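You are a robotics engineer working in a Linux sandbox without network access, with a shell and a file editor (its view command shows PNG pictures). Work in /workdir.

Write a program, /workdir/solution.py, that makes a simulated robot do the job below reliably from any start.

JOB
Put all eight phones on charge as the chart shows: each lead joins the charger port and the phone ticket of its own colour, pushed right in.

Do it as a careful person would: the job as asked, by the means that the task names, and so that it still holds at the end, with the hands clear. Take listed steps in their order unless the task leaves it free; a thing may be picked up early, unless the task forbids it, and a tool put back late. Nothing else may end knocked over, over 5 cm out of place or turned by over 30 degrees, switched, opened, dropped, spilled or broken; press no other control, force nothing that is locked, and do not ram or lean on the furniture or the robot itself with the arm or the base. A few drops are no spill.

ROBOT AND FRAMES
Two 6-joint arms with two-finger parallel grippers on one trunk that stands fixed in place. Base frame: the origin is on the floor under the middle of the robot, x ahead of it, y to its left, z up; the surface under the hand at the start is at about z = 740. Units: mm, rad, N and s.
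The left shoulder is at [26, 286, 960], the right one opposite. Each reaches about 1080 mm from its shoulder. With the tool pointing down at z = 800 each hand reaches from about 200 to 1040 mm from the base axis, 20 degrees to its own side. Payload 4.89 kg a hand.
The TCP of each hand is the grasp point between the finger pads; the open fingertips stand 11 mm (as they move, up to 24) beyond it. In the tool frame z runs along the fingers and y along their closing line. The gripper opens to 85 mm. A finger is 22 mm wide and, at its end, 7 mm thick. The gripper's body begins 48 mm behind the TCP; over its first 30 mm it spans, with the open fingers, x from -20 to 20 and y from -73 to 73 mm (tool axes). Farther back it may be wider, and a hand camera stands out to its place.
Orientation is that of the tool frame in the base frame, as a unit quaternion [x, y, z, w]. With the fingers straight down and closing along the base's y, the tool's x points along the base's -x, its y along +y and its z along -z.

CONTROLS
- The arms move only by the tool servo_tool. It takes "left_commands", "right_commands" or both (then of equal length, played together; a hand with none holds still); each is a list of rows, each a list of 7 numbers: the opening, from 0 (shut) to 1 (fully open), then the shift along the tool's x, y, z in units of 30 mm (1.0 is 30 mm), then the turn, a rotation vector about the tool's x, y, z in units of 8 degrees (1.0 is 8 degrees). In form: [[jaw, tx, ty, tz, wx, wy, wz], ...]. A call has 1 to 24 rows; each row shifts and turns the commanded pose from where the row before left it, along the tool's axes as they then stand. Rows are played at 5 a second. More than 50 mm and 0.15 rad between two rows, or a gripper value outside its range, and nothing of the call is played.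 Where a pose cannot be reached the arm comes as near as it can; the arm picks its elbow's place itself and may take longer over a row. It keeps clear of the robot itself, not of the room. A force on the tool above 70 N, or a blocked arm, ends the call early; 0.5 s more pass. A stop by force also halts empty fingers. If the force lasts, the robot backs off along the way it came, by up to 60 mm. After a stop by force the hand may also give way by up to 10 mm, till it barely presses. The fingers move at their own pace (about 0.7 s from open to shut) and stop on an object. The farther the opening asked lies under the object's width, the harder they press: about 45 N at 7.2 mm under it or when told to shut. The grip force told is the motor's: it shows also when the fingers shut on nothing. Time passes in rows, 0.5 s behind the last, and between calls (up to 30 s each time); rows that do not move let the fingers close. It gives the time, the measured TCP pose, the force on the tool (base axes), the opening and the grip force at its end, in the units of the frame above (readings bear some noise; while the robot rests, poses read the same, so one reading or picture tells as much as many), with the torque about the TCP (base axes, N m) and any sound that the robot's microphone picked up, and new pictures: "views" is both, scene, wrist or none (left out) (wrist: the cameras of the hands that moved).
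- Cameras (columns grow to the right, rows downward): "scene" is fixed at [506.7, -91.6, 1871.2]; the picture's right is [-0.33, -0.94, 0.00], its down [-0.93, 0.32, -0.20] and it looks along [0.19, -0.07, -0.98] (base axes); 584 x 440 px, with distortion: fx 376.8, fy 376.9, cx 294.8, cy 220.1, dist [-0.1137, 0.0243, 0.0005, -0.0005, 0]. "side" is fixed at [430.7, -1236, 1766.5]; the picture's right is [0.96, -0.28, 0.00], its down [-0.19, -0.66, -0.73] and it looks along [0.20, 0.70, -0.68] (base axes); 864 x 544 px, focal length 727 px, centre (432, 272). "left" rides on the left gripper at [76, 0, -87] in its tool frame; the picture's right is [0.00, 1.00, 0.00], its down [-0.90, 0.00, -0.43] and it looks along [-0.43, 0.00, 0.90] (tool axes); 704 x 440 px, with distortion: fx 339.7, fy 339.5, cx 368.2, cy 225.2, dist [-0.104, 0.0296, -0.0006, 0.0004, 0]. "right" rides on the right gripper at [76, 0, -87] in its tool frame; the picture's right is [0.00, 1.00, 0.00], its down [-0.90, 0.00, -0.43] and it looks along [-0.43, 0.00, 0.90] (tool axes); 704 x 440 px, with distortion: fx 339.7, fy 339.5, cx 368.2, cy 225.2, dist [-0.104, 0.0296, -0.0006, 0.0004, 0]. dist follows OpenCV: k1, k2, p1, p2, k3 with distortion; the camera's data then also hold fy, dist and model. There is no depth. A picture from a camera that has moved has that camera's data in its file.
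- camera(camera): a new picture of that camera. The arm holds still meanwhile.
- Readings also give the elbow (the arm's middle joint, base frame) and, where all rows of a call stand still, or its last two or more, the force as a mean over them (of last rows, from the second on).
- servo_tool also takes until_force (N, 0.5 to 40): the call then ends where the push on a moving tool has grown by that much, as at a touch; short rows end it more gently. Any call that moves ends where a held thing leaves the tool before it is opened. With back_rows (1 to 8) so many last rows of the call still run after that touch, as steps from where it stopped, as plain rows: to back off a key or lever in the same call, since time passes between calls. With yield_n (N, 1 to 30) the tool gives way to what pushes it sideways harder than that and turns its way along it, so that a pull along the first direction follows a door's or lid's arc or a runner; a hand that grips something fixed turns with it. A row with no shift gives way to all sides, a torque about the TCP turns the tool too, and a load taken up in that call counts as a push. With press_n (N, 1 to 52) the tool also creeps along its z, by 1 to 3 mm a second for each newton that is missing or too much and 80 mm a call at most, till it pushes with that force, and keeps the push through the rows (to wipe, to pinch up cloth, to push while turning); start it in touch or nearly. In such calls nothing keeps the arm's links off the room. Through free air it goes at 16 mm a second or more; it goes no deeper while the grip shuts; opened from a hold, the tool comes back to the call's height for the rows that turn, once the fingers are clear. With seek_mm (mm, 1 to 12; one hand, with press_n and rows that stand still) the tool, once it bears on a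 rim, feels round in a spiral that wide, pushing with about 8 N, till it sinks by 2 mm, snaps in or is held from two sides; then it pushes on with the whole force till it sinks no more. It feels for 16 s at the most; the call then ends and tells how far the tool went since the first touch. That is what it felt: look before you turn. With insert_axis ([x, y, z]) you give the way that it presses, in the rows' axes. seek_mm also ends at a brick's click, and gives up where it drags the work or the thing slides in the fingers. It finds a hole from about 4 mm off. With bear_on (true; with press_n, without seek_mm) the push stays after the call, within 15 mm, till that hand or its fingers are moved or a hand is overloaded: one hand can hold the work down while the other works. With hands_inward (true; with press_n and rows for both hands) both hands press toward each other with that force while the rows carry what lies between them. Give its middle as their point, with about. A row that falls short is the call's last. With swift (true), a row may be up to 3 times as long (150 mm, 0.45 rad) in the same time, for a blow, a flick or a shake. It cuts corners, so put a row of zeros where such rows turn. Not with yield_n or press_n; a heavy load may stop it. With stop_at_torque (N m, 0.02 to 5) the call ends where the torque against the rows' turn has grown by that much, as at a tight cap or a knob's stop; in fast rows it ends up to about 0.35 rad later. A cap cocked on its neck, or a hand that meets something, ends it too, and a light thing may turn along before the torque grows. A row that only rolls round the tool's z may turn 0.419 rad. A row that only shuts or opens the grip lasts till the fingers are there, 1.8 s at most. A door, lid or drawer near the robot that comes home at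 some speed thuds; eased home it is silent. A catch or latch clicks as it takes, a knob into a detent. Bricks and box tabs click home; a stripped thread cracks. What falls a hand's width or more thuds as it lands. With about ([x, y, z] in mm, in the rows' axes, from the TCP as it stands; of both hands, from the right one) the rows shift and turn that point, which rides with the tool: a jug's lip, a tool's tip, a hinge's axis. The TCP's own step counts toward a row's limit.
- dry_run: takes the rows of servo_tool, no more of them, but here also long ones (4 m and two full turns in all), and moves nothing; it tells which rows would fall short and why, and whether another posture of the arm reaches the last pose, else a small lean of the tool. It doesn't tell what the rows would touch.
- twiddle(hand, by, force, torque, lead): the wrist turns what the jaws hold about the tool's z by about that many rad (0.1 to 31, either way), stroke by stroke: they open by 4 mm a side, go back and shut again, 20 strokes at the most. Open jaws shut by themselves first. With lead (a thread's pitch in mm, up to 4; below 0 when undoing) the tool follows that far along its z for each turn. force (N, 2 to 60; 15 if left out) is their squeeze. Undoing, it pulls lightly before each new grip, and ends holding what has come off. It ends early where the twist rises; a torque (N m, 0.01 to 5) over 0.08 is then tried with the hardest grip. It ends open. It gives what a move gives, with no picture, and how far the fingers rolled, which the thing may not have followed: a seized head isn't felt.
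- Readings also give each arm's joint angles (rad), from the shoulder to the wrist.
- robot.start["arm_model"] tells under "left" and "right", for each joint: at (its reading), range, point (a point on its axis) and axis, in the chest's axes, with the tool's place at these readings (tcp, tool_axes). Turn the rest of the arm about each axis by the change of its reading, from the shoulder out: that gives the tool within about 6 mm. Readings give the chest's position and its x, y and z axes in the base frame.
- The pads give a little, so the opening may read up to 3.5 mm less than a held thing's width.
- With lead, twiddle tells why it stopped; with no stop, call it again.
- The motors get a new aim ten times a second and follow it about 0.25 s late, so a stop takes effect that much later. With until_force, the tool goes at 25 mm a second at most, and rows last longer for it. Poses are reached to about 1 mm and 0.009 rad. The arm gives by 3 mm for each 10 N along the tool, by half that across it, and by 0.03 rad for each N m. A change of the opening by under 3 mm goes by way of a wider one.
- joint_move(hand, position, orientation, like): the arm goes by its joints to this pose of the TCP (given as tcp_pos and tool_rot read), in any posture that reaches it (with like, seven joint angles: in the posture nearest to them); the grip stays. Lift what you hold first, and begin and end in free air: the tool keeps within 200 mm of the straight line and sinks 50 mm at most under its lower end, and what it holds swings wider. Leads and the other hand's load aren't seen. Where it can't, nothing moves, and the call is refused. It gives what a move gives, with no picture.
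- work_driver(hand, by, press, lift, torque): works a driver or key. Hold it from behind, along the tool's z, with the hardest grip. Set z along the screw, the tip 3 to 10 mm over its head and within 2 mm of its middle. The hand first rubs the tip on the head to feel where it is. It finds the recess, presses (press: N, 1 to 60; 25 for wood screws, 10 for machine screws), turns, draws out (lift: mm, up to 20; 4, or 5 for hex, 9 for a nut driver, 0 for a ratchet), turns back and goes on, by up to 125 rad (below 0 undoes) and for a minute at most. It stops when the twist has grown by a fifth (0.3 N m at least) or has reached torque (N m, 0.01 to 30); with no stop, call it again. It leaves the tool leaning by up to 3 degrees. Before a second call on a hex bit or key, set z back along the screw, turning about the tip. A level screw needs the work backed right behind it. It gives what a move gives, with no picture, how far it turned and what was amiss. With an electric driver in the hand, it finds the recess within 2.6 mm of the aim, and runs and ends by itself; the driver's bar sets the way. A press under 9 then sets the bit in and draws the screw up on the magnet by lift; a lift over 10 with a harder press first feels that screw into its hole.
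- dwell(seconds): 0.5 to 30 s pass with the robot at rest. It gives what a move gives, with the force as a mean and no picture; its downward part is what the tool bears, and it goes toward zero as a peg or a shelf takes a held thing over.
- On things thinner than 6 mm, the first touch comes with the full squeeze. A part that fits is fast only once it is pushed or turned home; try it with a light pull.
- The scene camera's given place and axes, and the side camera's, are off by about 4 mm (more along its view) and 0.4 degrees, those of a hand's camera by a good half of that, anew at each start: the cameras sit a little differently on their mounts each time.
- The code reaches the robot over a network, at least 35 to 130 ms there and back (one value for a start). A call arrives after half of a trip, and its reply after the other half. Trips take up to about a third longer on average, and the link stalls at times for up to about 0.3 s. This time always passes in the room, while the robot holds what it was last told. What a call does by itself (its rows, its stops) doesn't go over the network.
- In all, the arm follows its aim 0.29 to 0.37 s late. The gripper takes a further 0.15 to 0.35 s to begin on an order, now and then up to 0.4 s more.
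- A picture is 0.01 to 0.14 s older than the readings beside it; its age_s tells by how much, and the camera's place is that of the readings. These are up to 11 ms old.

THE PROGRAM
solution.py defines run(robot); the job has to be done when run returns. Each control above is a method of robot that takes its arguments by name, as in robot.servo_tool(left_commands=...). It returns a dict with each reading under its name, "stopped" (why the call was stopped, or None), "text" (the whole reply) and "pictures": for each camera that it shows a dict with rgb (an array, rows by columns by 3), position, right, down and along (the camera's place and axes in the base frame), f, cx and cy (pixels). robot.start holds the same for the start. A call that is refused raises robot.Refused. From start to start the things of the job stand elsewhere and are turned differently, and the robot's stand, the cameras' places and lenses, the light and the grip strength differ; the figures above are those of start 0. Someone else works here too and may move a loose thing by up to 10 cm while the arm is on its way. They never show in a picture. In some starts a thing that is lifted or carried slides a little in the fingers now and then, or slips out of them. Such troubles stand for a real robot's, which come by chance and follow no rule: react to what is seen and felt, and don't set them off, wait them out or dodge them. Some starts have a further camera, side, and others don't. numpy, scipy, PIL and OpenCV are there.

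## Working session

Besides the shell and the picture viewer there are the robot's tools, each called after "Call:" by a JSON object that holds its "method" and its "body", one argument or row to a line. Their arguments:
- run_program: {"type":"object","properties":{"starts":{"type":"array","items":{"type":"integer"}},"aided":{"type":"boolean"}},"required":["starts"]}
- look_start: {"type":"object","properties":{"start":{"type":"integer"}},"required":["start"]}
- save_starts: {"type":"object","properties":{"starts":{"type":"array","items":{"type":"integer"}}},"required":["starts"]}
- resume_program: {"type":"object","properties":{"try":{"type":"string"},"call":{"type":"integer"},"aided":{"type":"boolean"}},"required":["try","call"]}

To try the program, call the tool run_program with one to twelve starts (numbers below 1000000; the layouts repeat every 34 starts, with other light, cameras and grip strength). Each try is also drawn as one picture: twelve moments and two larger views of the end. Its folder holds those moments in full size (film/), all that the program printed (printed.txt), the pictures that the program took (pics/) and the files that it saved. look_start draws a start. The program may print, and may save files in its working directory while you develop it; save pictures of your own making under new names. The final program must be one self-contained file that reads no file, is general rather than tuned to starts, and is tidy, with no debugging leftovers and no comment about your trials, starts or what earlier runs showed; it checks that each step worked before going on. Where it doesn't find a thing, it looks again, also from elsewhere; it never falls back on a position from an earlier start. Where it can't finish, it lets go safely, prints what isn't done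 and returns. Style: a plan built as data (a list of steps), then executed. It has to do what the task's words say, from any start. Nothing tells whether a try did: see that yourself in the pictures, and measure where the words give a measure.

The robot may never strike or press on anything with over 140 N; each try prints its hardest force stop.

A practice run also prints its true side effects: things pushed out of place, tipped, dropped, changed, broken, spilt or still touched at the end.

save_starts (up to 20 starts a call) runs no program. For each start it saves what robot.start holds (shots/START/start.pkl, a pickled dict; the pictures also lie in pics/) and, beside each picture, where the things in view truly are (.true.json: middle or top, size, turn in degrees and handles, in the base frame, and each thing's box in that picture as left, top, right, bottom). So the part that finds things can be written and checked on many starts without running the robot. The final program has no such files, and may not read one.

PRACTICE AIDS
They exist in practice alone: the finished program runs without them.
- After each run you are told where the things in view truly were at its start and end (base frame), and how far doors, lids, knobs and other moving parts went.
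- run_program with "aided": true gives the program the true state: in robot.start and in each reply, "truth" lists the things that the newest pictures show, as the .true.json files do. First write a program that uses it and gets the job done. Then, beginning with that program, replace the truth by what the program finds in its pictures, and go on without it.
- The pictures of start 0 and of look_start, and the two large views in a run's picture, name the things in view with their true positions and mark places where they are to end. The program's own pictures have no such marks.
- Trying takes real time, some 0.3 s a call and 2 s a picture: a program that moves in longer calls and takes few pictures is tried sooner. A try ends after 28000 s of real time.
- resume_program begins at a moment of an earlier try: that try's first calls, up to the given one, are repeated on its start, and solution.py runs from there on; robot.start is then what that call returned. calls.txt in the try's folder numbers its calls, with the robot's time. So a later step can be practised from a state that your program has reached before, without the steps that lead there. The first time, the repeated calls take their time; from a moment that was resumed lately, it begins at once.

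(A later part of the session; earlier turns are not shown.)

```bash
cd /workdir; cat dev/p3_phone.py dev/p4_arm.py; cat dev/x_debug.py; cat build.sh mk.sh
```

```text
# ---------------------------------------------------------------- the phones

Socket = namedtuple("Socket", "place kind")     # place is the middle of its mouth, in the site's frame


def rim_contrast(views, site, kind, places):
    """How much a bright rim stands out round a dark hole at each of the places."""
    if kind == "round":
        turn = np.arange(12) * np.pi / 6
        edges = np.c_[np.cos(turn), np.sin(turn), np.cos(turn), np.sin(turn)] * [*np.divide(SOCKET_SIZE[kind], 2), 1, 1]
    else:
        edges = rectangle_edges(*SOCKET_SIZE[kind], 0.8, 1.0)
    rim, hole = (np.insert(edges[:, :2] + out * edges[:, 2:], 0, 0.0, 1) for out in (0.4, -0.6))
    total = 0
    for view in views:
        light = np.sqrt(view.rgb.mean(2))
        bright, dark = (sample(light, view.project(site.to_base(places[:, None] + part))) for part in (rim, hole))
        total = total + np.clip(bright - dark, -3, 3).mean(1)
    return total / len(views)


def fit_socket(views, site, socket, reach):
    """The socket as the pictures show it within reach of where it was thought to be, and how clearly."""
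    mouth = site.to_base(socket.place)
    views = [view for view in views if view.inside(view.project(mouth), 15)
             and np.linalg.norm(mouth - view.place) < 330 and (mouth - view.place) @ site.axes[:, 0] > 60]
    if not views:
        return socket, 0.0
    place = socket.place
    for span, step in ((np.array(reach, float), 0.5), (np.minimum(reach, 0.4), 0.2)):
        steps = [np.arange(-side, side + 0.01, step) for side in span]
        places = place + np.stack(np.meshgrid(*steps), -1).reshape(-1, 3)
        contrast = rim_contrast(views, site, socket.kind, places)
        place = places[contrast.argmax()]
    return Socket(place, socket.kind), contrast.max()


def find_phone(views, site, colour, others):
    """The socket of the phone with a ticket of that colour; others are the sockets of the phones already found."""
    y_range = (-420.0, 420.0)
    ys = np.arange(*y_range, 1.0)
    free = np.all([np.abs(ys - socket.place[1]) > 50 for socket in others], 0)
    ticket = np.r_[np.full(6, -0.5 / 12), np.full(TICKET_WIDTH, 1 / TICKET_WIDTH), np.full(6, -0.5 / 12)]
    options = []
    for kind, (x_range, z) in TICKETS.items():
        strip = site.to_base(level_grid(x_range, y_range, z, 1.0))
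        shown = np.max([np.convolve(sample(view.likeness(colour), view.project(strip)).mean(0), ticket, "same")
                        for view in views], 0) * free
        rough = Socket(np.array([PHONE_FACE, ys[shown.argmax()], SOCKET_HEIGHT[kind]]), kind)
        if shown.max() > 0.4:
            socket, contrast = fit_socket(views, site, rough, (3, 6, 0))
            options.append((shown.max() * contrast, socket))
    log('phone', colour, [(round(float(q), 2), s.kind, s.place.round(1).tolist()) for q, s in options])  #D
    quality, socket = max(options, key=lambda option: option[0], default=(0, None))
    if quality < 0.4:
        raise Trouble(f"the {colour} phone wasn't found")
    return socket


# ---------------------------------------------------------------- the arms

Hold = namedtuple("Hold", "offset lean")    # a plug's front face from the TCP, and the hand's lean against it


def hand_for(plug, hold):
    """The hand's pose that brings a held plug to that pose."""
    angles = np.array([plug[3], plug[4] + hold.lean, 0.0])
    return np.r_[plug[:3] - attitude(*angles) @ hold.offset, angles]


def plug_in_hand(hand, hold):
    return np.r_[placed(hand, hold.offset), hand[3], hand[4] - hold.lean, hand[5]]


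def hold_at(lean, depth=3.0, back=GRIP_BACK):
    """The hold with the fingertips that deep beyond the plug's axis."""
    return Hold(attitude(0, -lean) @ [back, 0, 0] - (FINGER_REACH - depth) * UP, lean)


def raised(pose, height):
    return np.asarray(pose, float) + np.r_[height * UP, 0, 0, 0]


def gripper_hull(opening):
    """Points on the outside of the gripper and its camera, in the hand's axes."""
    gap = opening / 2
    heights, half_widths, half_lengths = zip((0, gap + 7, 11), (30, gap + 9, 11), (37, gap + 15, 13), (45, gap + 28, 19),
                                             (52, gap + 32, 20), (92, 66, 20), (110, 66, 38))
    points = [[x * np.interp(z, heights, half_lengths), y * np.interp(z, heights, half_widths), z - FINGER_REACH]
              for z in range(0, 111, 5) for x in (-1, 0, 1) for y in (-1, -0.5, 0, 0.5, 1)]
    return np.array(points + [[x, y, 70.0] for x in (-95, -60) for y in (-25, 0, 25)])


class Arm:
    """One arm, moved through lists of poses."""

    def __init__(self, robot, hand, sounds):
        self.robot, self.hand, self.sounds = robot, hand, sounds
        self.reading = robot.start
        self.opening = FULL_OPENING
        self.mount = np.zeros(6)
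        self.side = 1.0 if hand == "left" else -1.0
        model = robot.start["arm_model"][hand]
        joints = np.array(model["point"], float)
        self.shoulder = joints[0] + robot.start["chest position"]
        self.span = np.linalg.norm(joints[3] - joints[0]) + np.linalg.norm(joints[4] - joints[3])
        self.offset = np.linalg.norm(joints[5] - joints[4])
        along = np.array(model["tool_axes"][2], float)
        self.tool_length = (model["tcp"] - joints[5]) @ along
        self.wrist = np.linalg.norm(np.cross(joints[6] - joints[5], along))
        self.roll_limit = np.degrees(model["range"][6][1])
        self.rest = np.r_[self.shoulder + [400, self.side * 200, 70], 0, 0, 0]

    def read(self, name):
        return np.array(self.reading[f"{self.hand}_{name}"], float)

    @property
    def pose(self):
        angles = angles_of(Rotation.from_quat(self.read("tool_rot")).as_matrix() * [-1.0, 1.0, -1.0])
        joints = self.read("joint angles")
        wound = self.side * np.degrees(joints[6] - joints[0])
        angles[0] = wound + wrap(angles[0] - wound)
        return np.r_[self.read("tcp_pos"), angles]

    def stretch(self, pose):
        """How many mm the arm has to spare at that pose, and the bearing of its plane."""
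        along = tool_axes(pose)[:, 2]
        wrist = pose[:3] - self.tool_length * along - self.shoulder
        bearing = np.arctan2(wrist[1], wrist[0]) + self.side * np.arcsin(min(1, self.offset / np.hypot(*wrist[:2])))
        normal = np.array([-np.sin(bearing), np.cos(bearing), 0.0])
        link = wrist - self.wrist * unit(np.cross(along, normal))
        return self.span - np.linalg.norm(link - normal * (link @ normal)), np.degrees(bearing)

    def reaches(self, pose):
        return self.stretch(pose)[0] > 12

    def nearest(self, pose):
        """The pose, drawn toward the shoulder and turned as far as is needed to reach it."""
        pose = np.array(pose, float)
        while not self.reaches(pose):
            pose[:2] += 2 * unit(self.shoulder[:2] - pose[:2])
        bearing = self.stretch(pose)[1]
        pose[3] = bearing + np.clip(pose[3] - bearing, 9 - self.roll_limit, self.roll_limit - 9)
        return pose

    def unwound(self, pose):
        """The same pose, with its heading counted the way that the wrist turns to it."""
        bearing = self.stretch(pose)[1]
        return np.r_[pose[:3], bearing + wrap(pose[3] - bearing), pose[4:]]

    def note(self, reply):
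        if reply.get("heard"):
            self.sounds.append(str(reply["heard"]))
        return reply

    def play(self, rows, **options):
        """Plays rows of shifts and turns with the present opening; tells whether they ran to the end."""
        rows = [[float(self.opening / FULL_OPENING)] + [float(value) for value in row] for row in rows]
        for first in range(0, len(rows), 24):
            self.reading = self.note(self.robot.servo_tool(**{f"{self.hand}_commands": rows[first:first + 24]}, **options))
            if self.reading["stopped"]:
                return False
        return True

    def move(self, *poses, step=45.0, turn=8.2, rest=1, **options):
        """Goes through the poses in straight lines; tells whether nothing stopped it."""
        rows, last = [], self.pose
        for pose in poses:
            way = self.nearest(pose) - last
            count = int(np.ceil(max(np.linalg.norm(way[:3]) / step, np.linalg.norm(way[3:]) / turn, 1e-6)))
            for _ in range(count):
                axes, last = tool_axes(last), last + way / count
                twist = Rotation.from_matrix(axes.T @ tool_axes(last)).as_rotvec(degrees=True)
                rows.append(np.r_[axes.T @ way[:3] / count / 30, twist / 8])
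        return self.play(rows + [np.zeros(6)] * rest, **options)

    def go(self, *poses, **options):
        """Like move, but it has to arrive."""
        if not self.move(*poses, **options):
            raise Trouble(f"the {self.hand} hand was {self.reading['stopped'][:120]}")
        if np.linalg.norm(self.pose[:3] - self.nearest(poses[-1])[:3]) > 12:
            raise Trouble(f"the {self.hand} hand didn't arrive")

    def travel(self, pose, level):
        """Goes to a pose, keeping above that level on the way."""
        start = self.pose
        way = [raised(start, level - start[2])] if start[2] < level - 5 else []
        way += [raised(pose, level - pose[2])] if pose[2] < level - 5 else []
        self.go(*way, pose)

    def grip(self, opening):
        """Opens or shuts the fingers; gives the opening that they reach."""
        self.opening = opening
        self.play([np.zeros(6)])
        return float(self.read("grip_width"))

    def look(self):
        """A picture, placed by the hand's own pose."""
        picture = self.note(self.robot.camera(camera=self.hand))["pictures"][self.hand]
        return View(dict(picture, position=placed(self.pose, CAMERA_AT)), self.mount)


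import time, pickle, traceback
_spy = None
class Spy:
    def __init__(s, robot):
        global _spy
        _spy = s
        s._r = robot; s.start = robot.start; s.Refused = robot.Refused; s.log = []; s.n = 0; s.t0 = time.time(); s.t = 0; s.lines = []; s.pic = 0
    def __getattr__(s, name):
        def call(**k):
            r = getattr(s._r, name)(**k); s.n += 1
            e = {a: b for a, b in r.items() if a not in ('text', 'pictures')}
            e['call'] = name; e['real'] = time.time() - s.t0; e['args'] = k; e['n'] = s.n
            s.t = r.get('time', s.t)
            if name == 'camera': s.pic = s.n
            s.log.append(e)
            if r.get('heard') and r['heard'] != 'snap': log('HEARD', r['heard'])
            return r
        return call
def _fmt(a):
    if isinstance(a, (float, np.floating)): return '%.2f' % a
    if isinstance(a, np.ndarray): return '[' + ' '.join('%.1f' % v for v in a.ravel()) + ']'
    if isinstance(a, dict): return ' '.join(k + ':' + ','.join('%.3f' % x for x in v) for k, v in a.items())
    return str(a)
def log(*a):
    s = _spy
    line = '%4d p%-4d %4.0fs %4.0fr ' % (s.n, s.pic, s.t, time.time() - s.t0) + ' '.join(map(_fmt, a))
    s.lines.append(line)
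_run = run
def run(robot):
    try:
        _run(robot)
    except Exception:
        log(traceback.format_exc()); print(traceback.format_exc()[-600:])
    finally:
        open('log.txt', 'w').write('\n'.join(_spy.lines) + '\n')
        pickle.dump(_spy.log, open('log.pkl', 'wb'))
        print('troubles', sum('TROUBLE' in l for l in _spy.lines), 'real %.0f cpu %.0f' % (time.time() - _spy.t0, time.process_time()))
#!/bin/bash
cd /workdir
if [ "$1" = final ]; then cat dev/p[0-9]_*.py | grep -v '#D$' > solution.py; else cat dev/p[0-9]_*.py dev/x_debug.py > solution.py; fi
python -m pyflakes solution.py 2>/dev/null; python -c "import solution" && wc -l solution.py
#!/bin/bash
cd /workdir; cat dev/p[0-9]_*.py dev/$1 dev/x_debug.py > solution.py; python -c "import solution" && wc -l solution.py
```

```bash
cd /workdir; sed -n 1,330p dev/p5_job.py
```

```text
# ---------------------------------------------------------------- the job

# Hand poses (x, y, height, heading, lean) for pictures, in the site's frame.
CHARGER_VIEWS = {"left": ((-70, 230, 150, -50, 10), (30, 230, 135, -10, 30), (-60, 130, 135, 20, 25)),
                 "right": ((-60, 60, 135, -40, 10), (30, 110, 135, 0, 30), (30, -30, 135, 0, 30),
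                           (30, -200, 135, 0, 30), (-60, -120, 135, 45, 10))}
TABLE_VIEWS = ((-40, -350, 280), (-170, -380, 310), (-170, -130, 310), (-170, 130, 310), (-170, 380, 310), (-40, 350, 280))
FAR_VIEWS = ((-190, 600, 280), (-190, -600, 280), (20, 120, 280), (20, -120, 280))
PLUG_VIEWS = tuple((45, y, 175) for y in (235, 140, 45, -50, -145, -240))
SEARCH = ((0, 0), (0, 1.8), (0, -1.8), (1.8, 0), (-1.8, 0), (0, 3.6), (0, -3.6))   # sideways and up, at a socket
ENDS = ("charger", "phone")
OTHER_END = dict(zip(ENDS, ENDS[::-1]))

Load = namedtuple("Load", "arm hold colour end")    # a lead in a hand


class Job:
    """What is known of the table, and the moves that work on it."""

    def __init__(self, robot):
        self.robot = robot
        self.sounds = []
        self.arms = [Arm(robot, hand, self.sounds) for hand in HANDS]
        self.site = self.map = None
        self.sockets = {}       # this and the next seven go by plug, which is (colour, end)
        self.expected = {}      # where it was last seen or left
        self.sighted = {}       # as the last survey showed it, and not yet looked for
        self.seated = set()
        self.doubtful = set()   # seated, but perhaps not right in
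        self.pressed = set()    # seated, and pushed once more
        self.stuck = set()      # can't be taken where it lies
        self.missed = set()     # didn't find its socket
        self.sides = {}         # this and the next two go by colour; the side that the lead bends to
        self.landings = {colour: [] for colour in COLOURS}
        self.setbacks = Counter()

    def loc(self, pose):  #D
        return None if pose is None else np.r_[self.site.to_local(pose[:3]) + [0, 0, 30], pose[3:]]  #D

    def unfinished(self):
        return [colour for colour in COLOURS if any((colour, end) not in self.seated for end in ENDS)]

    def loose(self):
        return [colour for colour in COLOURS if all((colour, end) not in self.seated for end in ENDS)]

    def heard(self, word, since=0):
        return any(word in sound for sound in self.sounds[since:])

    def note_seated(self, colour, end):
        socket = self.sockets[colour, end]
        shape = SHAPES[socket.kind]
        half = np.array([0, shape.width / 2, shape.thick / 2])
        self.site.boxes[colour, end] = socket.place + np.array([[-shape.length - SLEEVE[0], 0, 0] - half, half])
        self.expected[colour, end] = self.site.to_base(socket.place)
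        self.seated.add((colour, end))

    def note_unseated(self, colour, end):
        del self.site.boxes[colour, end]
        for plugs in (self.seated, self.doubtful, self.pressed):
            plugs.discard((colour, end))

    # ------------------------------------------------------------ getting about

    def travel(self, arm, pose):
        """Takes an empty hand to a pose, with the other one out of its way."""
        level = self.site.table + TRAVEL_HEIGHT
        for other in self.arms:
            if other is not arm and np.linalg.norm(other.pose[:3] - other.rest[:3]) > 20:
                other.travel(other.rest, level)
        self.arms.sort(key=lambda each: each is not arm)
        arm.travel(pose, level)

    def look_from(self, *place):
        """A picture by the arm at work, or by the other if that gets much nearer to the place."""
        pose = self.site.pose(*place)

        def shortfall(arm):
            return np.linalg.norm(arm.nearest(pose)[:2] - pose[:2]) + (0 if arm is self.arms[0] else 35)

        arm = min(self.arms, key=shortfall)
        self.travel(arm, pose)
        return arm.look()

    def home_of(self, socket):
        """The pose of a plug that is right in."""
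        return np.r_[self.site.to_base(socket.place), self.site.heading, 0, 0]

    def held_at(self, hold, x, y, height, heading=0.0):
        """The hand's pose with the held plug at that place of the site."""
        return hand_for(self.site.pose(x, y, height, heading), hold)

    def where(self, load):
        """The held plug's x, y, height and heading in the site."""
        plug = plug_in_hand(load.arm.pose, load.hold)
        return np.r_[self.site.to_local(plug[:3]) + PORT_HEIGHT * UP, plug[3] - self.site.heading]

    def carry(self, load, *places, step=35.0, **options):
        load.arm.go(*[self.held_at(load.hold, *place) for place in places], step=step, **options)

    def lean_for(self, arm, socket):
        """The least lean with which the arm gets a plug into the socket, or None."""
        home = self.home_of(socket._replace(place=socket.place + [6, 0, 0]))
        return next((lean for lean in (0, 6, 12, 18) if arm.reaches(raised(hand_for(home, hold_at(lean)), 15))), None)

    def awkwardness(self, arm, plug, socket):
        """How badly an arm is placed to take a plug to a socket; under 20 is no trouble."""
        lean = self.lean_for(arm, socket)
        pose = raised(arm.unwound(hand_for(plug, hold_at(lean or 0))), 40)
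        short = np.abs(arm.nearest(pose) - pose)
        return 100 * short[:2].sum() + 2 * short[3] + (60 if lean is None else lean)

    def arm_to_take(self, plug, socket):
        return min(self.arms, key=lambda arm: self.awkwardness(arm, plug, socket))

    # ------------------------------------------------------------ looking

    def locate_charger(self):
        """Finds the charger roughly, from the first pictures or else from new ones."""
        pictures = self.robot.start["pictures"]
        table = self.robot.start["chest position"][2] - 220
        site = spot_charger([View(pictures[name]) for name in ("left", "right", "scene")], table) if self.site is None else None
        self.site = Site(self.arms[0].shoulder[0] + 680, 0, table + PORT_HEIGHT, 0)
        site = site or spot_charger([self.look_from(40, y, 330) for y in (300, 0, -300)], table)
        if site is None:
            raise Trouble("the charger wasn't found")
        self.site = site

    def measure_sockets(self):
        """Measures the charger, the hands' cameras and the phones from close by."""
        views = {}
        for arm in sorted(self.arms, key=lambda each: each.hand):
            views[arm.hand] = []
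            for place in CHARGER_VIEWS[arm.hand]:
                self.travel(arm, self.site.pose(*place))
                views[arm.hand].append(arm.look())
        site, mounts, agree = fit_charger(views, self.site)
        log('site', site.origin, site.heading, agree, mounts)  #D
        if agree < 0.5:
            raise Trouble("the charger's labels weren't seen clearly")
        phones = {}
        for colour in COLOURS:
            phones[colour] = find_phone(views["left"] + views["right"], site, colour, phones.values())
        for arm in self.arms:
            arm.mount = mounts[arm.hand]
        for colour in COLOURS:
            self.sockets[colour, "charger"] = Socket(np.array([0.0, port_y(colour), 0.0]), "usb")
            self.sockets[colour, "phone"] = phones[colour]
        self.site, self.map = site, TableMap(site)

    def measure_phone(self, colour):
        """Measures one phone's socket anew."""
        self.missed.discard((colour, "phone"))
        socket = self.sockets[colour, "phone"]
        views = [self.look_from(30, socket.place[1] + aside, 135, 0, 30) for aside in (45, -45)]
        socket, contrast = fit_socket(views, self.site, socket, (4, 8, 1))
        log('refit', self.sockets[colour, "phone"].place, socket.place, contrast)  #D
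        if contrast > 0.8:
            self.sockets[colour, "phone"] = socket

    def survey_leads(self):
        """Maps the leads, and notes where the USB plugs of the loose ones seem to lie."""
        views = [self.look_from(*place) for place in TABLE_VIEWS]
        self.map.update(views)
        for colour in self.loose():
            found = [sighting for view in views for sighting in spot_plugs(view, self.site, colour, "usb")]
            if found:
                sighting = self.sighted[colour, "charger"] = max(found, key=lambda each: each.score)
                self.sides.setdefault(colour, self.map.bend_side(colour, self.site.local_pose(sighting.pose)))
        log('survey', {c: np.r_[self.loc(s.pose)[[0, 1, 3]], s.score, self.sides[c]] for (c, _), s in self.sighted.items()})  #D

    def inspect_plugs(self):
        """Looks whether the seated plugs are all there and right in."""
        if self.heard("pop"):
            self.pressed.clear()
        self.sounds.clear()
        views = [self.look_from(*place) for place in PLUG_VIEWS]
        for colour, end in self.seated - self.pressed:
            socket = self.sockets[colour, end]
            if not looks_seated(views, colour, socket.kind, self.home_of(socket)):
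                self.doubtful.add((colour, end))

    def sightings(self, colour, end):
        """Where the plug may be: where it was seen or left, then wherever new pictures show it."""
        kind = self.sockets[colour, end].kind
        if (colour, end) in self.sighted:
            sighting = self.sighted.pop((colour, end))
            self.expected[colour, end] = sighting.pose[:3]
            yield sighting
        x, y, _ = self.site.to_local(self.expected.get((colour, end), self.site.to_base([-165, port_y(colour), 0])))
        places = sorted(TABLE_VIEWS + FAR_VIEWS, key=lambda place: np.hypot(place[0] - x, place[1] - y))
        for index, place in enumerate([(min(x, 0) + 15, y, 230)] + places[:None if colour in self.loose() else 2]):
            found = spot_plugs(self.look_from(*place), self.site, colour, kind)
            yield from [sighting for sighting in found[:2] if sighting.score > (0.55 if index else 0.45)]

    def find(self, colour, end):
        """Brings a hand over the plug; gives the arm, the plug's pose and the close pictures of it."""
        socket = self.sockets[colour, end]
        tried = []
        for rough in self.sightings(colour, end):
            near = middle_of(rough.pose, socket.kind)
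            if any(np.linalg.norm(near - other) < 12 for other in tried):
                continue
            tried.append(near)
            arm = self.arm_to_take(rough.pose, socket)
            arm.opening = SHAPES[socket.kind].width + 10
            above = arm.unwound(np.r_[near[:2], self.site.table + TRAVEL_HEIGHT, rough.pose[3], 0, 0])
            views = []
            for ahead, aside in ((0, 40), (12, -30)):
                self.travel(arm, np.r_[placed(above, [ahead, aside, 0]), above[3:]])
                views.append(arm.look())
            plug, agree = measure_plug(views, self.site, colour, socket.kind, near)
            log('sight', arm.hand, self.loc(rough.pose), rough.score, '->', self.loc(plug), agree)  #D
            if agree > 0.3:
                self.expected[colour, end] = plug[:3]
            if agree > 0.5:
                return arm, arm.unwound(plug), views
        raise Stuck("the plug wasn't found")

    # ------------------------------------------------------------ choosing

    def landing(self, colour, clutter):
        """The best place (x, y) for the phone plug to land while the USB plug goes to its port, and its cost."""
        side, socket = self.sides.get(colour, 1.0), self.sockets[colour, "phone"]
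        port = np.array([0.0, port_y(colour)])
        options = []
        for angle, reach in product(range(-50, 51, 5), STRETCH + np.array([-15, 0, 15])):
            way = attitude(180 - angle)[:2, 0]
            spot = port + reach * way
            cost = self.map.at(clutter, np.array([spot, spot - 45 * way])) @ [150, 50]
            cost += 0.4 * abs(angle - 25 * side) + 0.3 * abs(reach - STRETCH)
            cost += sum(80 * np.exp(-np.sum((spot - earlier) ** 2) / 50 ** 2) for earlier in self.landings[colour])
            if spot[0] > TABLE_FRONT + 38:
                options.append((cost, spot, 180 - angle - CURL * side))
        best = (np.inf, None)
        for cost, spot, heading in sorted(options, key=lambda option: option[0]):
            if cost < best[0]:
                plug = self.site.pose(*spot, 4, heading + 15 * side)
                cost += min(self.awkwardness(arm, plug, socket) for arm in self.arms)
                best = min(best, (cost, spot), key=lambda option: option[0])
        return best[1], best[0]

    def hindrance(self, colour, others):
        """How much speaks against doing a lead while those others are still to do."""
        cost = 45.0 * self.setbacks[colour]
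        if colour not in self.loose():
            return 4 * cost - 700
        port, phone = port_y(colour), self.sockets[colour, "phone"].place[1]
        low, high = sorted((port, phone))
        for other in others:
            cost += 100 * self.map.lies_over(other, colour)
            cost += 40 * (low - 15 < port_y(other) < high + 15) + 30 * (abs(port_y(other) - phone) < 15)
            cost += min(70, 0.2 * self.map.area(other, np.zeros(6), (-125, 0), (low - 70, high + 70)))
            if (colour, "charger") in self.sighted:
                plug = self.site.local_pose(self.sighted[colour, "charger"].pose)
                cost += min(100, 0.7 * self.map.area(other, plug, (-32, -4), (-22, 22)))
        return cost + 0.5 * self.landing(colour, self.map.clutter(others))[1]

    def order(self):
        """The unfinished leads, in the order in which they get least in each other's way."""
        left, order = [colour for colour in self.unfinished() if self.setbacks[colour] < 8], []
        while left:
            costs = {colour: self.hindrance(colour, [other for other in left if other != colour]) for colour in left}
            order.append(min(costs, key=costs.get))
            left.remove(order[-1])
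            if len(order) == 1: log('costs', {c: [v] for c, v in costs.items()})  #D
        return order

    def clear_strip(self, load):
        """Places (x, y) for the hanging and the held end of a lead that is to lie in the open, and its heading there."""
        clutter = self.map.clutter([other for other in self.unfinished() if other != load.colour])
        socket, heading_now = self.sockets[load.colour, "charger"], self.where(load)[3]
        options = []
        for x, y, heading in product((-215, -185, -155), range(-450, 451, 30), (-110, -90, -70, 70, 90, 110)):
            line = np.array([x, y]) - np.outer(np.linspace(15, STRETCH, 6), attitude(heading)[:2, 0])
            cost = self.map.at(clutter, line) @ [150, 40, 25, 25, 40, 100] + 0.05 * abs(y) + 0.1 * abs(heading - heading_now)
            if -220 < line[-1, 0] < -120 and abs(line[-1, 1]) < 480:
                options.append((cost, line[-1], np.array([x, y], float), heading))
        for _, far, near, heading in sorted(options, key=lambda option: option[0]):
            held = [self.held_at(load.hold, *place, height, heading) for place, height in ((far, TOUCH_HEIGHT), (near, 40))]
            plug = self.site.pose(*near, 4, heading)
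            if all(map(load.arm.reaches, held)) and min(self.awkwardness(arm, plug, socket) for arm in self.arms) < 20:
                return far, near, heading
        raise Trouble("there is no place to lay the lead")

    def way_down(self, view, colour):
        """How far beside a port the fingers best come down, to miss the cables that run over it."""
        grid = level_grid((-42, -4), (-28, 28.5), 20.0, 1.0)
        cables = leads_through([view], self.site.to_base(grid + [0, port_y(colour), 0]),
                               [other for other in COLOURS if other != colour])
        return min((0, 9, -9, 17, -17), key=lambda aside: cables[np.abs(grid[..., 1] - aside) < 17].sum() + abs(aside))

    # ------------------------------------------------------------ taking and leaving

    def plan_grip(self, arm, plug, kind, least_lean, views):
        """The hand's pose and opening that best keep the fingers clear of other leads, and how much is in their way."""
        half = SHAPES[kind].width / 2
        if not -35 < plug[4] < 25 or (kind != "round" and abs(plug[5]) > 40):
            raise Stuck("the plug stands askew")
        over_table = placed(plug, [-GRIP_BACK, 0, 0])[2] - self.site.table
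        grid = level_grid((-34, 0), (-26, 26.5), over_table - 2, 1.0)
        x, y = grid[..., 0], grid[..., 1]
        things = crowding(views, placed(np.r_[plug[:2], self.site.table, plug[3], 0, 0], grid), (kind, plug))
        lean = float(np.clip(-plug[4], least_lean, 18))
        depth = min(6.0, over_table - 0.8 - FINGER_WIDTH / 2 * abs(np.sin(np.radians(plug[4] + lean))))
        options = []
        for back, left, right in product((GRIP_BACK, GRIP_BACK + 2), (5.0, 3.5, 2.5), (5.0, 3.5, 2.5)):
            wished = hand_for(plug, hold_at(lean, depth, back))
            pose = np.r_[placed(wished, [0, (left - right) / 2, 0]), arm.nearest(wished)[3:]]
            skew = FINGER_WIDTH / 2 * abs(np.sin(np.radians(pose[3] - wished[3])))
            opening = 2 * (half + skew) + left + right
            if arm.reaches(pose) and self.site.room_round(placed(pose, gripper_hull(opening))) > 2:
                outer = half + skew + FINGER_THICK + 1
                swept = (np.abs(x + back) <= FINGER_WIDTH / 2 + 1) & (np.abs(y) > half)
                crowd = things[swept & (y <= outer + left) & (y >= -outer - right)].sum()
                options.append((crowd + back - 2 * (left + right), pose, opening, crowd))
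        if not options:
            raise Stuck("there is no room to grip the plug")
        return min(options, key=lambda option: option[0])[1:]

    def plan_pinch(self, views, colour, near):
        """The arm, pose and opening for pinching a lead's cable in a clear place not far from a spot."""
        centre = np.r_[near[:2], self.site.table + 2, 0, 0, 0]
        things = crowding(views, placed(centre, level_grid((-200, 200), (-200, 200), 0.0, 1.5)))
        options = []
        for stretch, skew in product(cable_stretches(views, self.site, colour, near), (0, 20, -20, 40, -40)):
            distance = np.linalg.norm(stretch[:2] - near[:2])
            opening = 14 + FINGER_WIDTH * np.tan(np.radians(abs(skew)))
            pose = stretch + [0, 0, 0, skew, 0, 0]
```

```bash
cd /workdir; sed -n 330,640p dev/p5_job.py; cat tmp/tr.py tmp/v.py; ls runs; ls runs/015_start0 | head -30
```

```text
            pose = stretch + [0, 0, 0, skew, 0, 0]
            pose[2] = max(stretch[2] - 8, self.site.table + 0.6) + FINGER_REACH
            swept = level_grid((-12, 12.1), (-opening / 2 - 8, opening / 2 + 8.1), 0.0, 1.5)
            beside = np.abs(swept @ attitude(-skew)[:, 1]) > 4.5
            crowd = 2.25 * sample(things, (placed(pose, swept) - centre[:3] + 200)[..., 1::-1] / 1.5)[beside].sum()
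            cost = 2 * crowd + abs(distance - 50) + abs(skew) + 0.5 * (stretch[2] - self.site.table)
            options.append((cost, pose, opening, crowd))
        for cost, pose, opening, crowd in sorted(options, key=lambda option: option[0]):
            if self.site.room_round(placed(pose, gripper_hull(opening))) > 3:
                for arm in self.arms:
                    pose = arm.unwound(pose)
                    if np.allclose(arm.nearest(raised(pose, 30)), raised(pose, 30)):
                        log('pinch', arm.hand, self.loc(pose), opening, 'cost', cost, crowd, len(options))  #D
                        return arm, pose, opening
        raise Trouble("the cable can't be pinched")

    def reach_down(self, arm, pose, opening, slack=3.2):
        """Lowers the open fingers to a pose and shuts them; gives the width of what they hold."""
        arm.opening = opening
        self.travel(arm, raised(pose, 14))
        arm.move(pose, step=3, until_force=5)
        log('down', arm.pose - pose, arm.read('contact_force'), bool(arm.reading['stopped']))  #D
        if arm.pose[2] - pose[2] > slack:
            raise Stuck("something is in the fingers' way")
        width = arm.grip(0)
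        log('width', width, arm.read('contact_force'))  #D
        return width

    def take(self, colour, end):
        """Finds a plug and grips it."""
        socket, bold = self.sockets[colour, end], self.setbacks[colour] >= 3
        arm, plug, views = self.find(colour, end)
        lean = self.lean_for(arm, socket)
        if lean is None and colour not in self.loose():
            raise Stuck("the arm that gets at the plug doesn't reach the socket")
        pose, opening, crowd = self.plan_grip(arm, plug, socket.kind, lean or 0, views)
        log('grip', self.loc(pose), opening, crowd)  #D
        if crowd > 120 and not bold:
            raise Stuck("other leads crowd the plug")
        width = self.reach_down(arm, pose, opening)
        if width < 2:
            raise Trouble("the fingers shut on nothing")
        if not -1.5 < width - SHAPES[socket.kind].width < (3.9 if bold and socket.kind == "round" else 0.9):
            raise Stuck(f"the fingers shut to {width:.1f} mm")
        hand = arm.pose
        return Load(arm, Hold((plug[:3] - hand[:3]) @ attitude(*hand[3:]) * [1, 0, 1], hand[4] - plug[4]), colour, end)

    def take_seated(self, colour, end):
        """Grips a plug in its socket."""
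        socket = self.sockets[colour, end]
        arm = self.arm_to_take(self.home_of(socket), socket)
        hold = hold_at(self.lean_for(arm, socket), back=GRIP_BACK + 2)
        if self.reach_down(arm, hand_for(self.home_of(socket), hold), SHAPES[socket.kind].width + 8) < 6:
            self.note_unseated(colour, end)
            raise Trouble("the plug has left its socket")
        return Load(arm, hold, colour, end)

    def check_hold(self, load):
        """Makes sure by feel and by sight that the plug sits in the fingers as it did."""
        arm, kind = load.arm, self.sockets[load.colour, load.end].kind
        if arm.read("grip_width") < SHAPES[kind].width - 2:
            raise Trouble("the plug slipped in the fingers")
        thought = plug_in_hand(arm.pose, load.hold)
        seen, agree = fit_plug([arm.look()], load.colour, kind, thought, (3, 1, 2, 1, 6, 1), (6.0, 4.0, 2.5, 1.5))
        log('hold', load.hold.offset, load.hold.lean, 'seen', (seen[:3] - thought[:3]) @ attitude(*thought[3:]), seen[3:] - thought[3:], agree)  #D
        if agree > 0.6 and (np.linalg.norm(seen[:3] - thought[:3]) > 6 or abs(seen[4] - thought[4]) > 9):
            raise Trouble("the plug slid in the fingers")

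    def set_down(self, load, x, y, height, heading):
        """Lowers the held end till it rests."""
        self.carry(load, (x, y, height + 30, heading), (x, y, height + 12, heading))
        load.arm.move(self.held_at(load.hold, x, y, height + 0.5, heading), step=4, until_force=5)
        self.expected[load.colour, load.end] = plug_in_hand(load.arm.pose, load.hold)[:3]

    def let_go(self):
        """Opens the fingers a little and lifts them clear."""
        for arm in self.arms:
            if arm.opening == 0:
                arm.grip(float(arm.read("grip_width")) + 8)
            if self.site and arm.pose[2] < self.site.table + TRAVEL_HEIGHT - 20:
                arm.move(raised(arm.pose, self.site.table + TRAVEL_HEIGHT - arm.pose[2]), step=30)

    # ------------------------------------------------------------ carrying
    # A loose lead is lifted till it hangs free and is laid down stretched, so it neither twists nor sweeps others along.

    def lift(self, load):
        x, y, _, heading = self.where(load)
        self.carry(load, (x, y, FLIGHT_HEIGHT, heading), step=45, rest=0)
        self.map.leads[load.colour][:] = 0

    def land(self, load, spot, goal, heading=0.0):
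        """Sets the hanging plug down at a spot, and brings the held one part of the way to a goal."""
        over = spot - attitude(heading)[:2, :2] @ np.multiply(HANG, [1, self.sides.get(load.colour, 1.0)])
        self.carry(load, (*over, FLIGHT_HEIGHT, heading), step=45, rest=5)
        self.carry(load, (*over, TOUCH_HEIGHT, heading), (*(0.3 * over + 0.7 * goal), 205, heading))
        self.expected[load.colour, OTHER_END[load.end]] = self.site.to_base([*spot, 4 - PORT_HEIGHT])

    def lay_out(self, load):
        """Lays the held lead stretched out in the open."""
        self.lift(load)
        far, near, heading = self.clear_strip(load)
        log('strip', far, near, heading)  #D
        self.land(load, far, near, heading)
        self.set_down(load, *near, 4, heading)

    def fly_to_port(self, load):
        """Brings a loose lead's USB plug before its port, leaving the other plug lying in the open behind it."""
        port = port_y(load.colour)
        self.lift(load)
        self.carry(load, (-125, port, FLIGHT_HEIGHT), step=45)
        view = load.arm.look()
        self.map.update([view])
        spot, cost = self.landing(load.colour, self.map.clutter([other for other in self.unfinished() if other != load.colour]))
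        self.landings[load.colour].append(spot)
        beside = port + self.way_down(view, load.colour)
        log('landing', spot, cost, 'side', self.sides.get(load.colour), 'aside', beside - port)  #D
        self.land(load, spot, np.array([-26, port]))
        self.check_hold(load)
        self.carry(load, (-24, beside, 75), (-16, beside, PORT_HEIGHT), rest=0)

    def arch(self, load, pick):
        """The way for a plug whose lead is held at its other end, from where it lay to over its socket."""
        x, y, _ = self.sockets[load.colour, load.end].place
        anchor = self.sockets[load.colour, OTHER_END[load.end]].place[1]
        return [(*pick[:2], 110, pick[3]), (-110, anchor + 70 * np.sign(pick[3]), 180, 0.3 * pick[3]), (x - 40, y, 130, 0)]

    def swing_to_socket(self, load, pick):
        socket = self.sockets[load.colour, load.end]
        x, y, z = socket.place + [-SHAPES[socket.kind].tip, 0, PORT_HEIGHT]
        self.carry(load, *self.arch(load, pick))
        self.check_hold(load)
        self.carry(load, (x - 10, y, z + 15), rest=0)

    def put_back(self, load, pick):
        x, y, height, heading = self.where(load)
        way = self.arch(load, pick)[::-1] if abs(heading) < 10 else [(*pick[:2], 110, pick[3])]
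        self.carry(load, (x, y, max(height, 110), heading), *way)
        self.set_down(load, *pick)

    # ------------------------------------------------------------ pushing

    def gap(self, load):
        """How far the held plug still has to go."""
        return self.sockets[load.colour, load.end].place[0] - self.where(load)[0]

    def slide(self, load, distance, **options):
        """Moves the held plug along the way in."""
        return load.arm.move(load.arm.pose + distance * np.r_[self.site.axes[:, 0], 0, 0, 0], **options)

    def push(self, load, force, beyond=5.0):
        """Pushes with up to that force; tells whether the plug snapped home."""
        since = len(self.sounds)
        self.slide(load, self.gap(load) + beyond, step=1.5, until_force=force)
        log('push', self.gap(load), load.arm.read('contact_force'), self.sounds[since:], bool(load.arm.reading['stopped']))  #D
        return self.heard("snap", since)

    def push_in(self, load):
        """Pushes the plug till it snaps home, trying round the hole where it meets the rim.

        A plug that is part of the way into a phone is left there: drawing it back would draw the phone along.
        """
        plug = load.colour, load.end
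        x, y, z = self.sockets[plug].place + [0, 0, PORT_HEIGHT]
        tip = SHAPES[self.sockets[plug].kind].tip
        for aside, up in SEARCH:
            self.carry(load, (x - tip - 4, y + aside, z + up), step=12)
            log('ready', (aside, up), self.where(load) - (x - tip - 4, y + aside, z + up, 0))  #D
            if (aside, up) == (0, 0): load.arm.look()  #D
            if self.push(load, 16) or (self.gap(load) < tip - 2.5 and self.push(load, 26)):
                return self.note_seated(*plug)
            if load.end == "phone" and self.gap(load) < tip - 3.5:
                self.note_seated(*plug)
                self.doubtful.add(plug)
                raise Trouble("the plug didn't click")
            if not self.slide(load, self.gap(load) - tip - 4, step=4):
                break
        self.missed.add(plug)
        raise Trouble("the plug didn't go in")

    def deliver(self, load):
        """Takes the held plug into its socket, or else lays it down again."""
        loose, pick = load.colour in self.loose(), self.where(load)
        try:
            if self.lean_for(load.arm, self.sockets[load.colour, load.end]) is None:
                raise Trouble("the plug has to go to the other arm")
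            if loose:
                self.fly_to_port(load)
            else:
                self.swing_to_socket(load, pick)
            self.push_in(load)
        except Trouble as trouble:
            log('FAILED', trouble)  #D
            if load.arm.read("grip_width") > 1 and (load.colour, load.end) not in self.seated:
                if loose:
                    self.lay_out(load)
                else:
                    self.put_back(load, pick)
            raise trouble

    # ------------------------------------------------------------ the steps that move a lead

    def plug_in(self, colour, end):
        try:
            load = self.take(colour, end)
        except Stuck:
            self.stuck.add((colour, end))
            raise
        self.stuck.discard((colour, end))
        self.deliver(load)

    def press_home(self, colour, end):
        """Takes a new grip on a plug that may not be right in, and pushes."""
        self.doubtful.discard((colour, end))
        self.pressed.add((colour, end))
        self.push(self.take_seated(colour, end), 26, beyond=11.0)

    def land_again(self, colour):
        """Draws the USB plug out and brings it in anew, so that the phone plug comes to lie elsewhere."""
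        self.stuck.discard((colour, "phone"))
        load = self.take_seated(colour, "charger")
        if load.arm.read("grip_width") > SHAPES["usb"].width + 1:
            raise Trouble("a cable is caught between the fingers")
        if not self.slide(load, -SHAPES["usb"].tip - 8, step=3, until_force=35):
            raise Trouble("the plug didn't come out")
        self.note_unseated(colour, "charger")
        x, y, _ = self.site.to_local(self.expected[colour, "phone"])
        self.carry(load, (-30, port_y(colour), 110), (min(x - HANG[0], -60), y, 250), rest=0)
        self.deliver(load)

    def free_lead(self, colour):
        """Takes a loose lead by its cable and lays it in the open."""
        self.stuck.discard((colour, "charger"))
        self.sighted.pop((colour, "charger"), None)
        near = self.expected.get((colour, "charger"), self.site.to_base([-165, port_y(colour), 0]))
        x, y, _ = self.site.to_local(near)
        views = [self.look_from(min(x - 50, -90) + ahead, y + aside, 250) for ahead, aside in ((-50, 0), (30, 65), (30, -65))]
        arm, pose, opening = self.plan_pinch(views, colour, near)
        if not 0.8 < self.reach_down(arm, pose, opening, 4.0) < 14:
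            raise Trouble("the fingers missed the cable")
        self.lay_out(Load(arm, hold_at(0, depth=2, back=0), colour, "charger"))

    def park(self):
        for arm in self.arms:
            arm.travel(arm.rest, self.site.table + TRAVEL_HEIGHT)


# ---------------------------------------------------------------- the plan

Step = namedtuple("Step", "action arguments", defaults=[()])
MOST_ROUNDS = 25


def plan_looking(job):
    """The steps that bring the knowledge of the table up to date."""
    if not job.sockets:
        return [Step(Job.locate_charger), Step(Job.measure_sockets), Step(Job.survey_leads)]
    plan = [Step(Job.measure_phone, (colour,)) for colour, end in sorted(job.missed) if end == "phone"]
    if job.heard("pop") or not job.unfinished():
        plan.append(Step(Job.inspect_plugs))
    return plan + [Step(Job.survey_leads)] * bool(job.loose())


def plan_work(job):
    """The steps that remain. A lead whose plug is stuck is freed if no other lead can better go before it."""
    plan = [Step(Job.press_home, plug) for plug in sorted(job.doubtful)]
    for index, colour in enumerate(job.order()):
        if index == 0 and colour in job.loose() and (colour, "charger") in job.stuck:
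            plan.append(Step(Job.free_lead, (colour,)))
        elif (colour, "charger") in job.seated and (colour, "phone") in job.stuck:
            plan.append(Step(Job.land_again, (colour,)))
        plan += [Step(Job.plug_in, (colour, end)) for end in ENDS if (colour, end) not in job.seated]
    return plan


def execute(job, plan):
    """Runs the steps up to the first that fails, freeing the hands after each; tells whether all worked."""
    for action, arguments in plan:
        log('==', action.__name__, *arguments)  #D
        try:
            try:
                action(job, *arguments)
            finally:
                job.let_go()
        except (Trouble, job.robot.Refused) as trouble:
            log('TROUBLE', trouble)  #D
            print(f"{' '.join((action.__name__, *arguments))}: {trouble}")
            job.setbacks.update(arguments[:1])
            return False
    return True


def run(robot):
    robot = Spy(robot)  #D
    job = Job(robot)
    for _ in range(MOST_ROUNDS):
        if execute(job, plan_looking(job)):
            plan = plan_work(job)
            if not plan:
                break
            execute(job, plan)
    if job.seated: job.look_from(-60, 0, 330)  #D
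    execute(job, [Step(Job.park)])
    undone = [f"{colour} at the {end}" for colour, end in product(COLOURS, ENDS) if (colour, end) not in job.seated - job.doubtful]
    print("Not plugged in: " + ", ".join(undone) if undone else "All eight phones are on charge.")
import sys,re
# prints the steps that had trouble, briefly;  A=1: all steps;  R=from,to: call range
import os
lo,hi=map(int,os.environ.get('R','0,99999').split(','))
for d in sys.argv[1:]:
    d=d if '/' in d and 'runs' in d else 'runs/'+d.replace('/','_start')
    L=open(d+'/log.txt').read().split('\n'); blocks=[[]]
    for l in L:
        if ' == ' in l: blocks.append([])
        blocks[-1].append(l)
    print('#####',d); ok=[]
    for b in blocks:
        if not b or not b[0].strip() or not lo<=int(b[0].split()[0])<=hi: continue
        if os.environ.get('A') or any(k in l for l in b for k in('TROUBLE','HEARD','Traceback')):
            if ok: print('ok:',' '.join(ok)); ok=[]
            push=[]
            for l in b:
                l=re.sub(r' +\d+s +\d+r','',l); w=l.split()
                if len(w)<3: continue
                if w[2] in('ready','down','survey','costs','FAILED','phone','site','inspect') and not os.environ.get('X'): continue
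                if w[2]=='push': push.append(w[3]+('S' if 'snap' in l else '')); continue
                if push: print('      push',' '.join(push)); push=[]
                l=re.sub(r'(\d)\.\d(?=[ \]])',r'\1',l).replace('-0 ','0 ').replace('-0]','0]')
                if w[2]=='hold': l=re.sub(r'hold .*seen','hold',l)
                if w[2]=='width': l=l[:l.index('[')]
                print(re.sub(r'^ *\d+ ','',l)[:int(os.environ.get('W',130))])
            if push: print('      push',' '.join(push))
        elif ' == ' in b[0]:
            w=b[0].split(); ok.append(w[1]+':'+'-'.join([w[5][:4]]*(w[5]!='plug_in')+[x[:3] for x in w[6:]]))
    if ok: print('ok:',' '.join(ok))
import sys; sys.path.insert(0,'/workdir/dev')
from tools import *
# v.py cols scale run:n,n,n ...   [crop x0,y0,x1,y1 through env C]
L=lib(); c=int(sys.argv[1]); s=float(sys.argv[2]); ims=[]
for a in sys.argv[3:]:
    r,ns=a.split(':'); r=r.replace('/','_start'); R=Run(r,L)
    for n in ns.split(','):
        n=int(n); n=min(R.files,key=lambda m:abs(m-n)+.1*(m>n)); im=cv2.resize(cv2.imread(R.files[n]),(704,440))
        if os.environ.get('C'): x0,y0,x1,y1=map(int,os.environ['C'].split(',')); im=im[y0:y1,x0:x1]
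        im=cv2.resize(im,None,fx=s,fy=s,interpolation=cv2.INTER_CUBIC if s>1 else cv2.INTER_AREA); cv2.putText(im,f'{r[4:]}:{n}',(4,16),0,.55,(0,255,255),2); ims.append(im)
while len(ims)%c: ims.append(ims[0]*0)
cv2.imwrite('/workdir/tmp/a.png',np.vstack([np.hstack(ims[i:i+c]) for i in range(0,len(ims),c)]))
003_start0
004_start0
005_start1
005_start16
005_start21
005_start27
005_start28
005_start29
006_start0
007_start0
008_start0
009_start0
010_start0
010_start2
010_start7
010_start8
011_start0
011_start1
011_start2
011_start27
011_start29
011_start3
011_start7
011_start8
012_start14
012_start3
012_start8
013_start11
013_start8
014_start11
015_start0
015_start1
015_start16
015_start2
015_start21
015_start27
015_start29
015_start3
calls.txt
film
film.png
log.pkl
log.txt
pics
printed.txt
solution.py
```

```bash
cd /workdir; cat tmp/top.py; cat dev/tools.py; ls runs/015_start1/pics | wc -l; ls runs/011_start0/pics | wc -l; python tmp/top.py tmp/a.png 0 2 16 21 27 3 && echo ok
```

```text
import sys; sys.path.insert(0,'dev')
from tools import *
L=lib(); globals().update(vars(L))
ch=pickle.load(open('tmp/chargers.pkl','rb'))
ims=[]
for s in map(int,sys.argv[2:]):
    c=ch[s]; site=Site(c[0],c[1],770,0)
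    g=level_grid((-320,130),(-620,620),-28,2.0)[::-1,::-1]; G=site.to_base(g)
    out=None
    for n in('scene','left','right'):
        v=View(pic(f'shots/{s}/pics/000_{n}.png')); px=v.project(G); im=sample(v.rgb,px)
        if out is None: out=im; best=np.full(im.shape[:2],1e9)
        else:
            d=np.linalg.norm(G-v.place,axis=-1); ok=v.inside(px)&(d<best)&(px[...,1]<250+np.abs(px[...,0]-368)*0.0)&(d<640)
            out[ok]=im[ok]; best[ok]=d[ok]
    out=out.astype(np.uint8)[...,::-1].copy(); cv2.putText(out,str(s),(4,16),0,.6,(0,255,255),2); ims.append(out)
while len(ims)%3: ims.append(ims[0]*0)
cv2.imwrite(sys.argv[1],np.vstack([np.hstack(ims[i:i+3]) for i in range(0,len(ims),3)]))
import json,glob,pickle,cv2,numpy as np
def pic(f):
    d=json.load(open(f[:-4]+'.json')); d['rgb']=cv2.imread(f)[...,::-1].copy(); return d
def pics(run,h): return [f for f in sorted(glob.glob(f'{run}/pics/*_{h}.png'),key=lambda f:int(f.split('/')[-1].split('_')[0])) if '/000_' not in f]
def lib(*parts):
    import types,sys
    m=types.ModuleType('lib'); src=''.join(open(f).read() for f in sorted(glob.glob('/workdir/dev/p[0-9]_*.py')))
    open('/workdir/tmp/lib_all.py','w').write(src); sys.path.insert(0,'/workdir/tmp'); import lib_all; lib_all.log=lambda *a: print('   ',*a) if os.environ.get('V') else None; return lib_all
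KIND=dict(red='round',orange='flat',yellow='flat',green='round',blue='flat',purple='round',pink='flat',white='flat')
def truth(s):
    T={}
    for f in glob.glob(f'/workdir/shots/{s}/pics/*.true.json'):
        for t in json.load(open(f))['things']: T[t['name']]=t
    return T
def draw(L,im,v,kind,pose,sc=1,col=(0,255,255),off=(0,0)):
    p,n=L.outline(v,kind,pose)
    for u in (v.project(L.placed(pose,p))-off+.5)*sc-.5: cv2.circle(im,tuple(np.round(u).astype(int)),0 if sc<3 else 1,col,-1)
import re,os
class Run:
    def __init__(s,d,L):
        s.d=d=d if '/' in d else '/workdir/runs/'+d; s.L=L; s.log=pickle.load(open(d+'/log.pkl','rb'))
        fs=[f for f in sorted(glob.glob(d+'/pics/*.png'),key=lambda f:int(f.split('/')[-1].split('_')[0])) if '/000_' not in f]
        s.files=dict(zip([e['n'] for e in s.log if e['call']=='camera'],fs)); s.lines=open(d+'/log.txt').read().split('\n')
        l=[l for l in s.lines if ' site ' in l]
        if l:
            l=l[-1]; m=re.search(r'site \[(.*?)\] (\S+)',l); s.site=L.Site(*map(float,m[1].split()),float(m[2]))
            s.mounts={h:np.array(re.search(h+r':(\S+)',l)[1].split(','),float) for h in('left','right')}
    def hand(s,n): return s.files[n].split('_')[-1][:-4]
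    def view(s,n): return s.L.View(dict(pic(s.files[n]),position=s.L.placed(s.tool(n),s.L.CAMERA_AT)),s.mounts.get(s.hand(n)))
    def before(s,n,k=1): return [m for m in s.files if m<n][-k]
    def tool(s,n):
        h=s.hand(n)
        from scipy.spatial.transform import Rotation
        e=[e for e in s.log[:n] if h+'_tcp_pos' in e][-1]
        return np.r_[e[h+'_tcp_pos'],s.L.angles_of(Rotation.from_quat(e[h+'_tool_rot']).as_matrix()*[-1,1,-1])]
def nums(t): return np.array(t.split(),float)
210
270
ok
```

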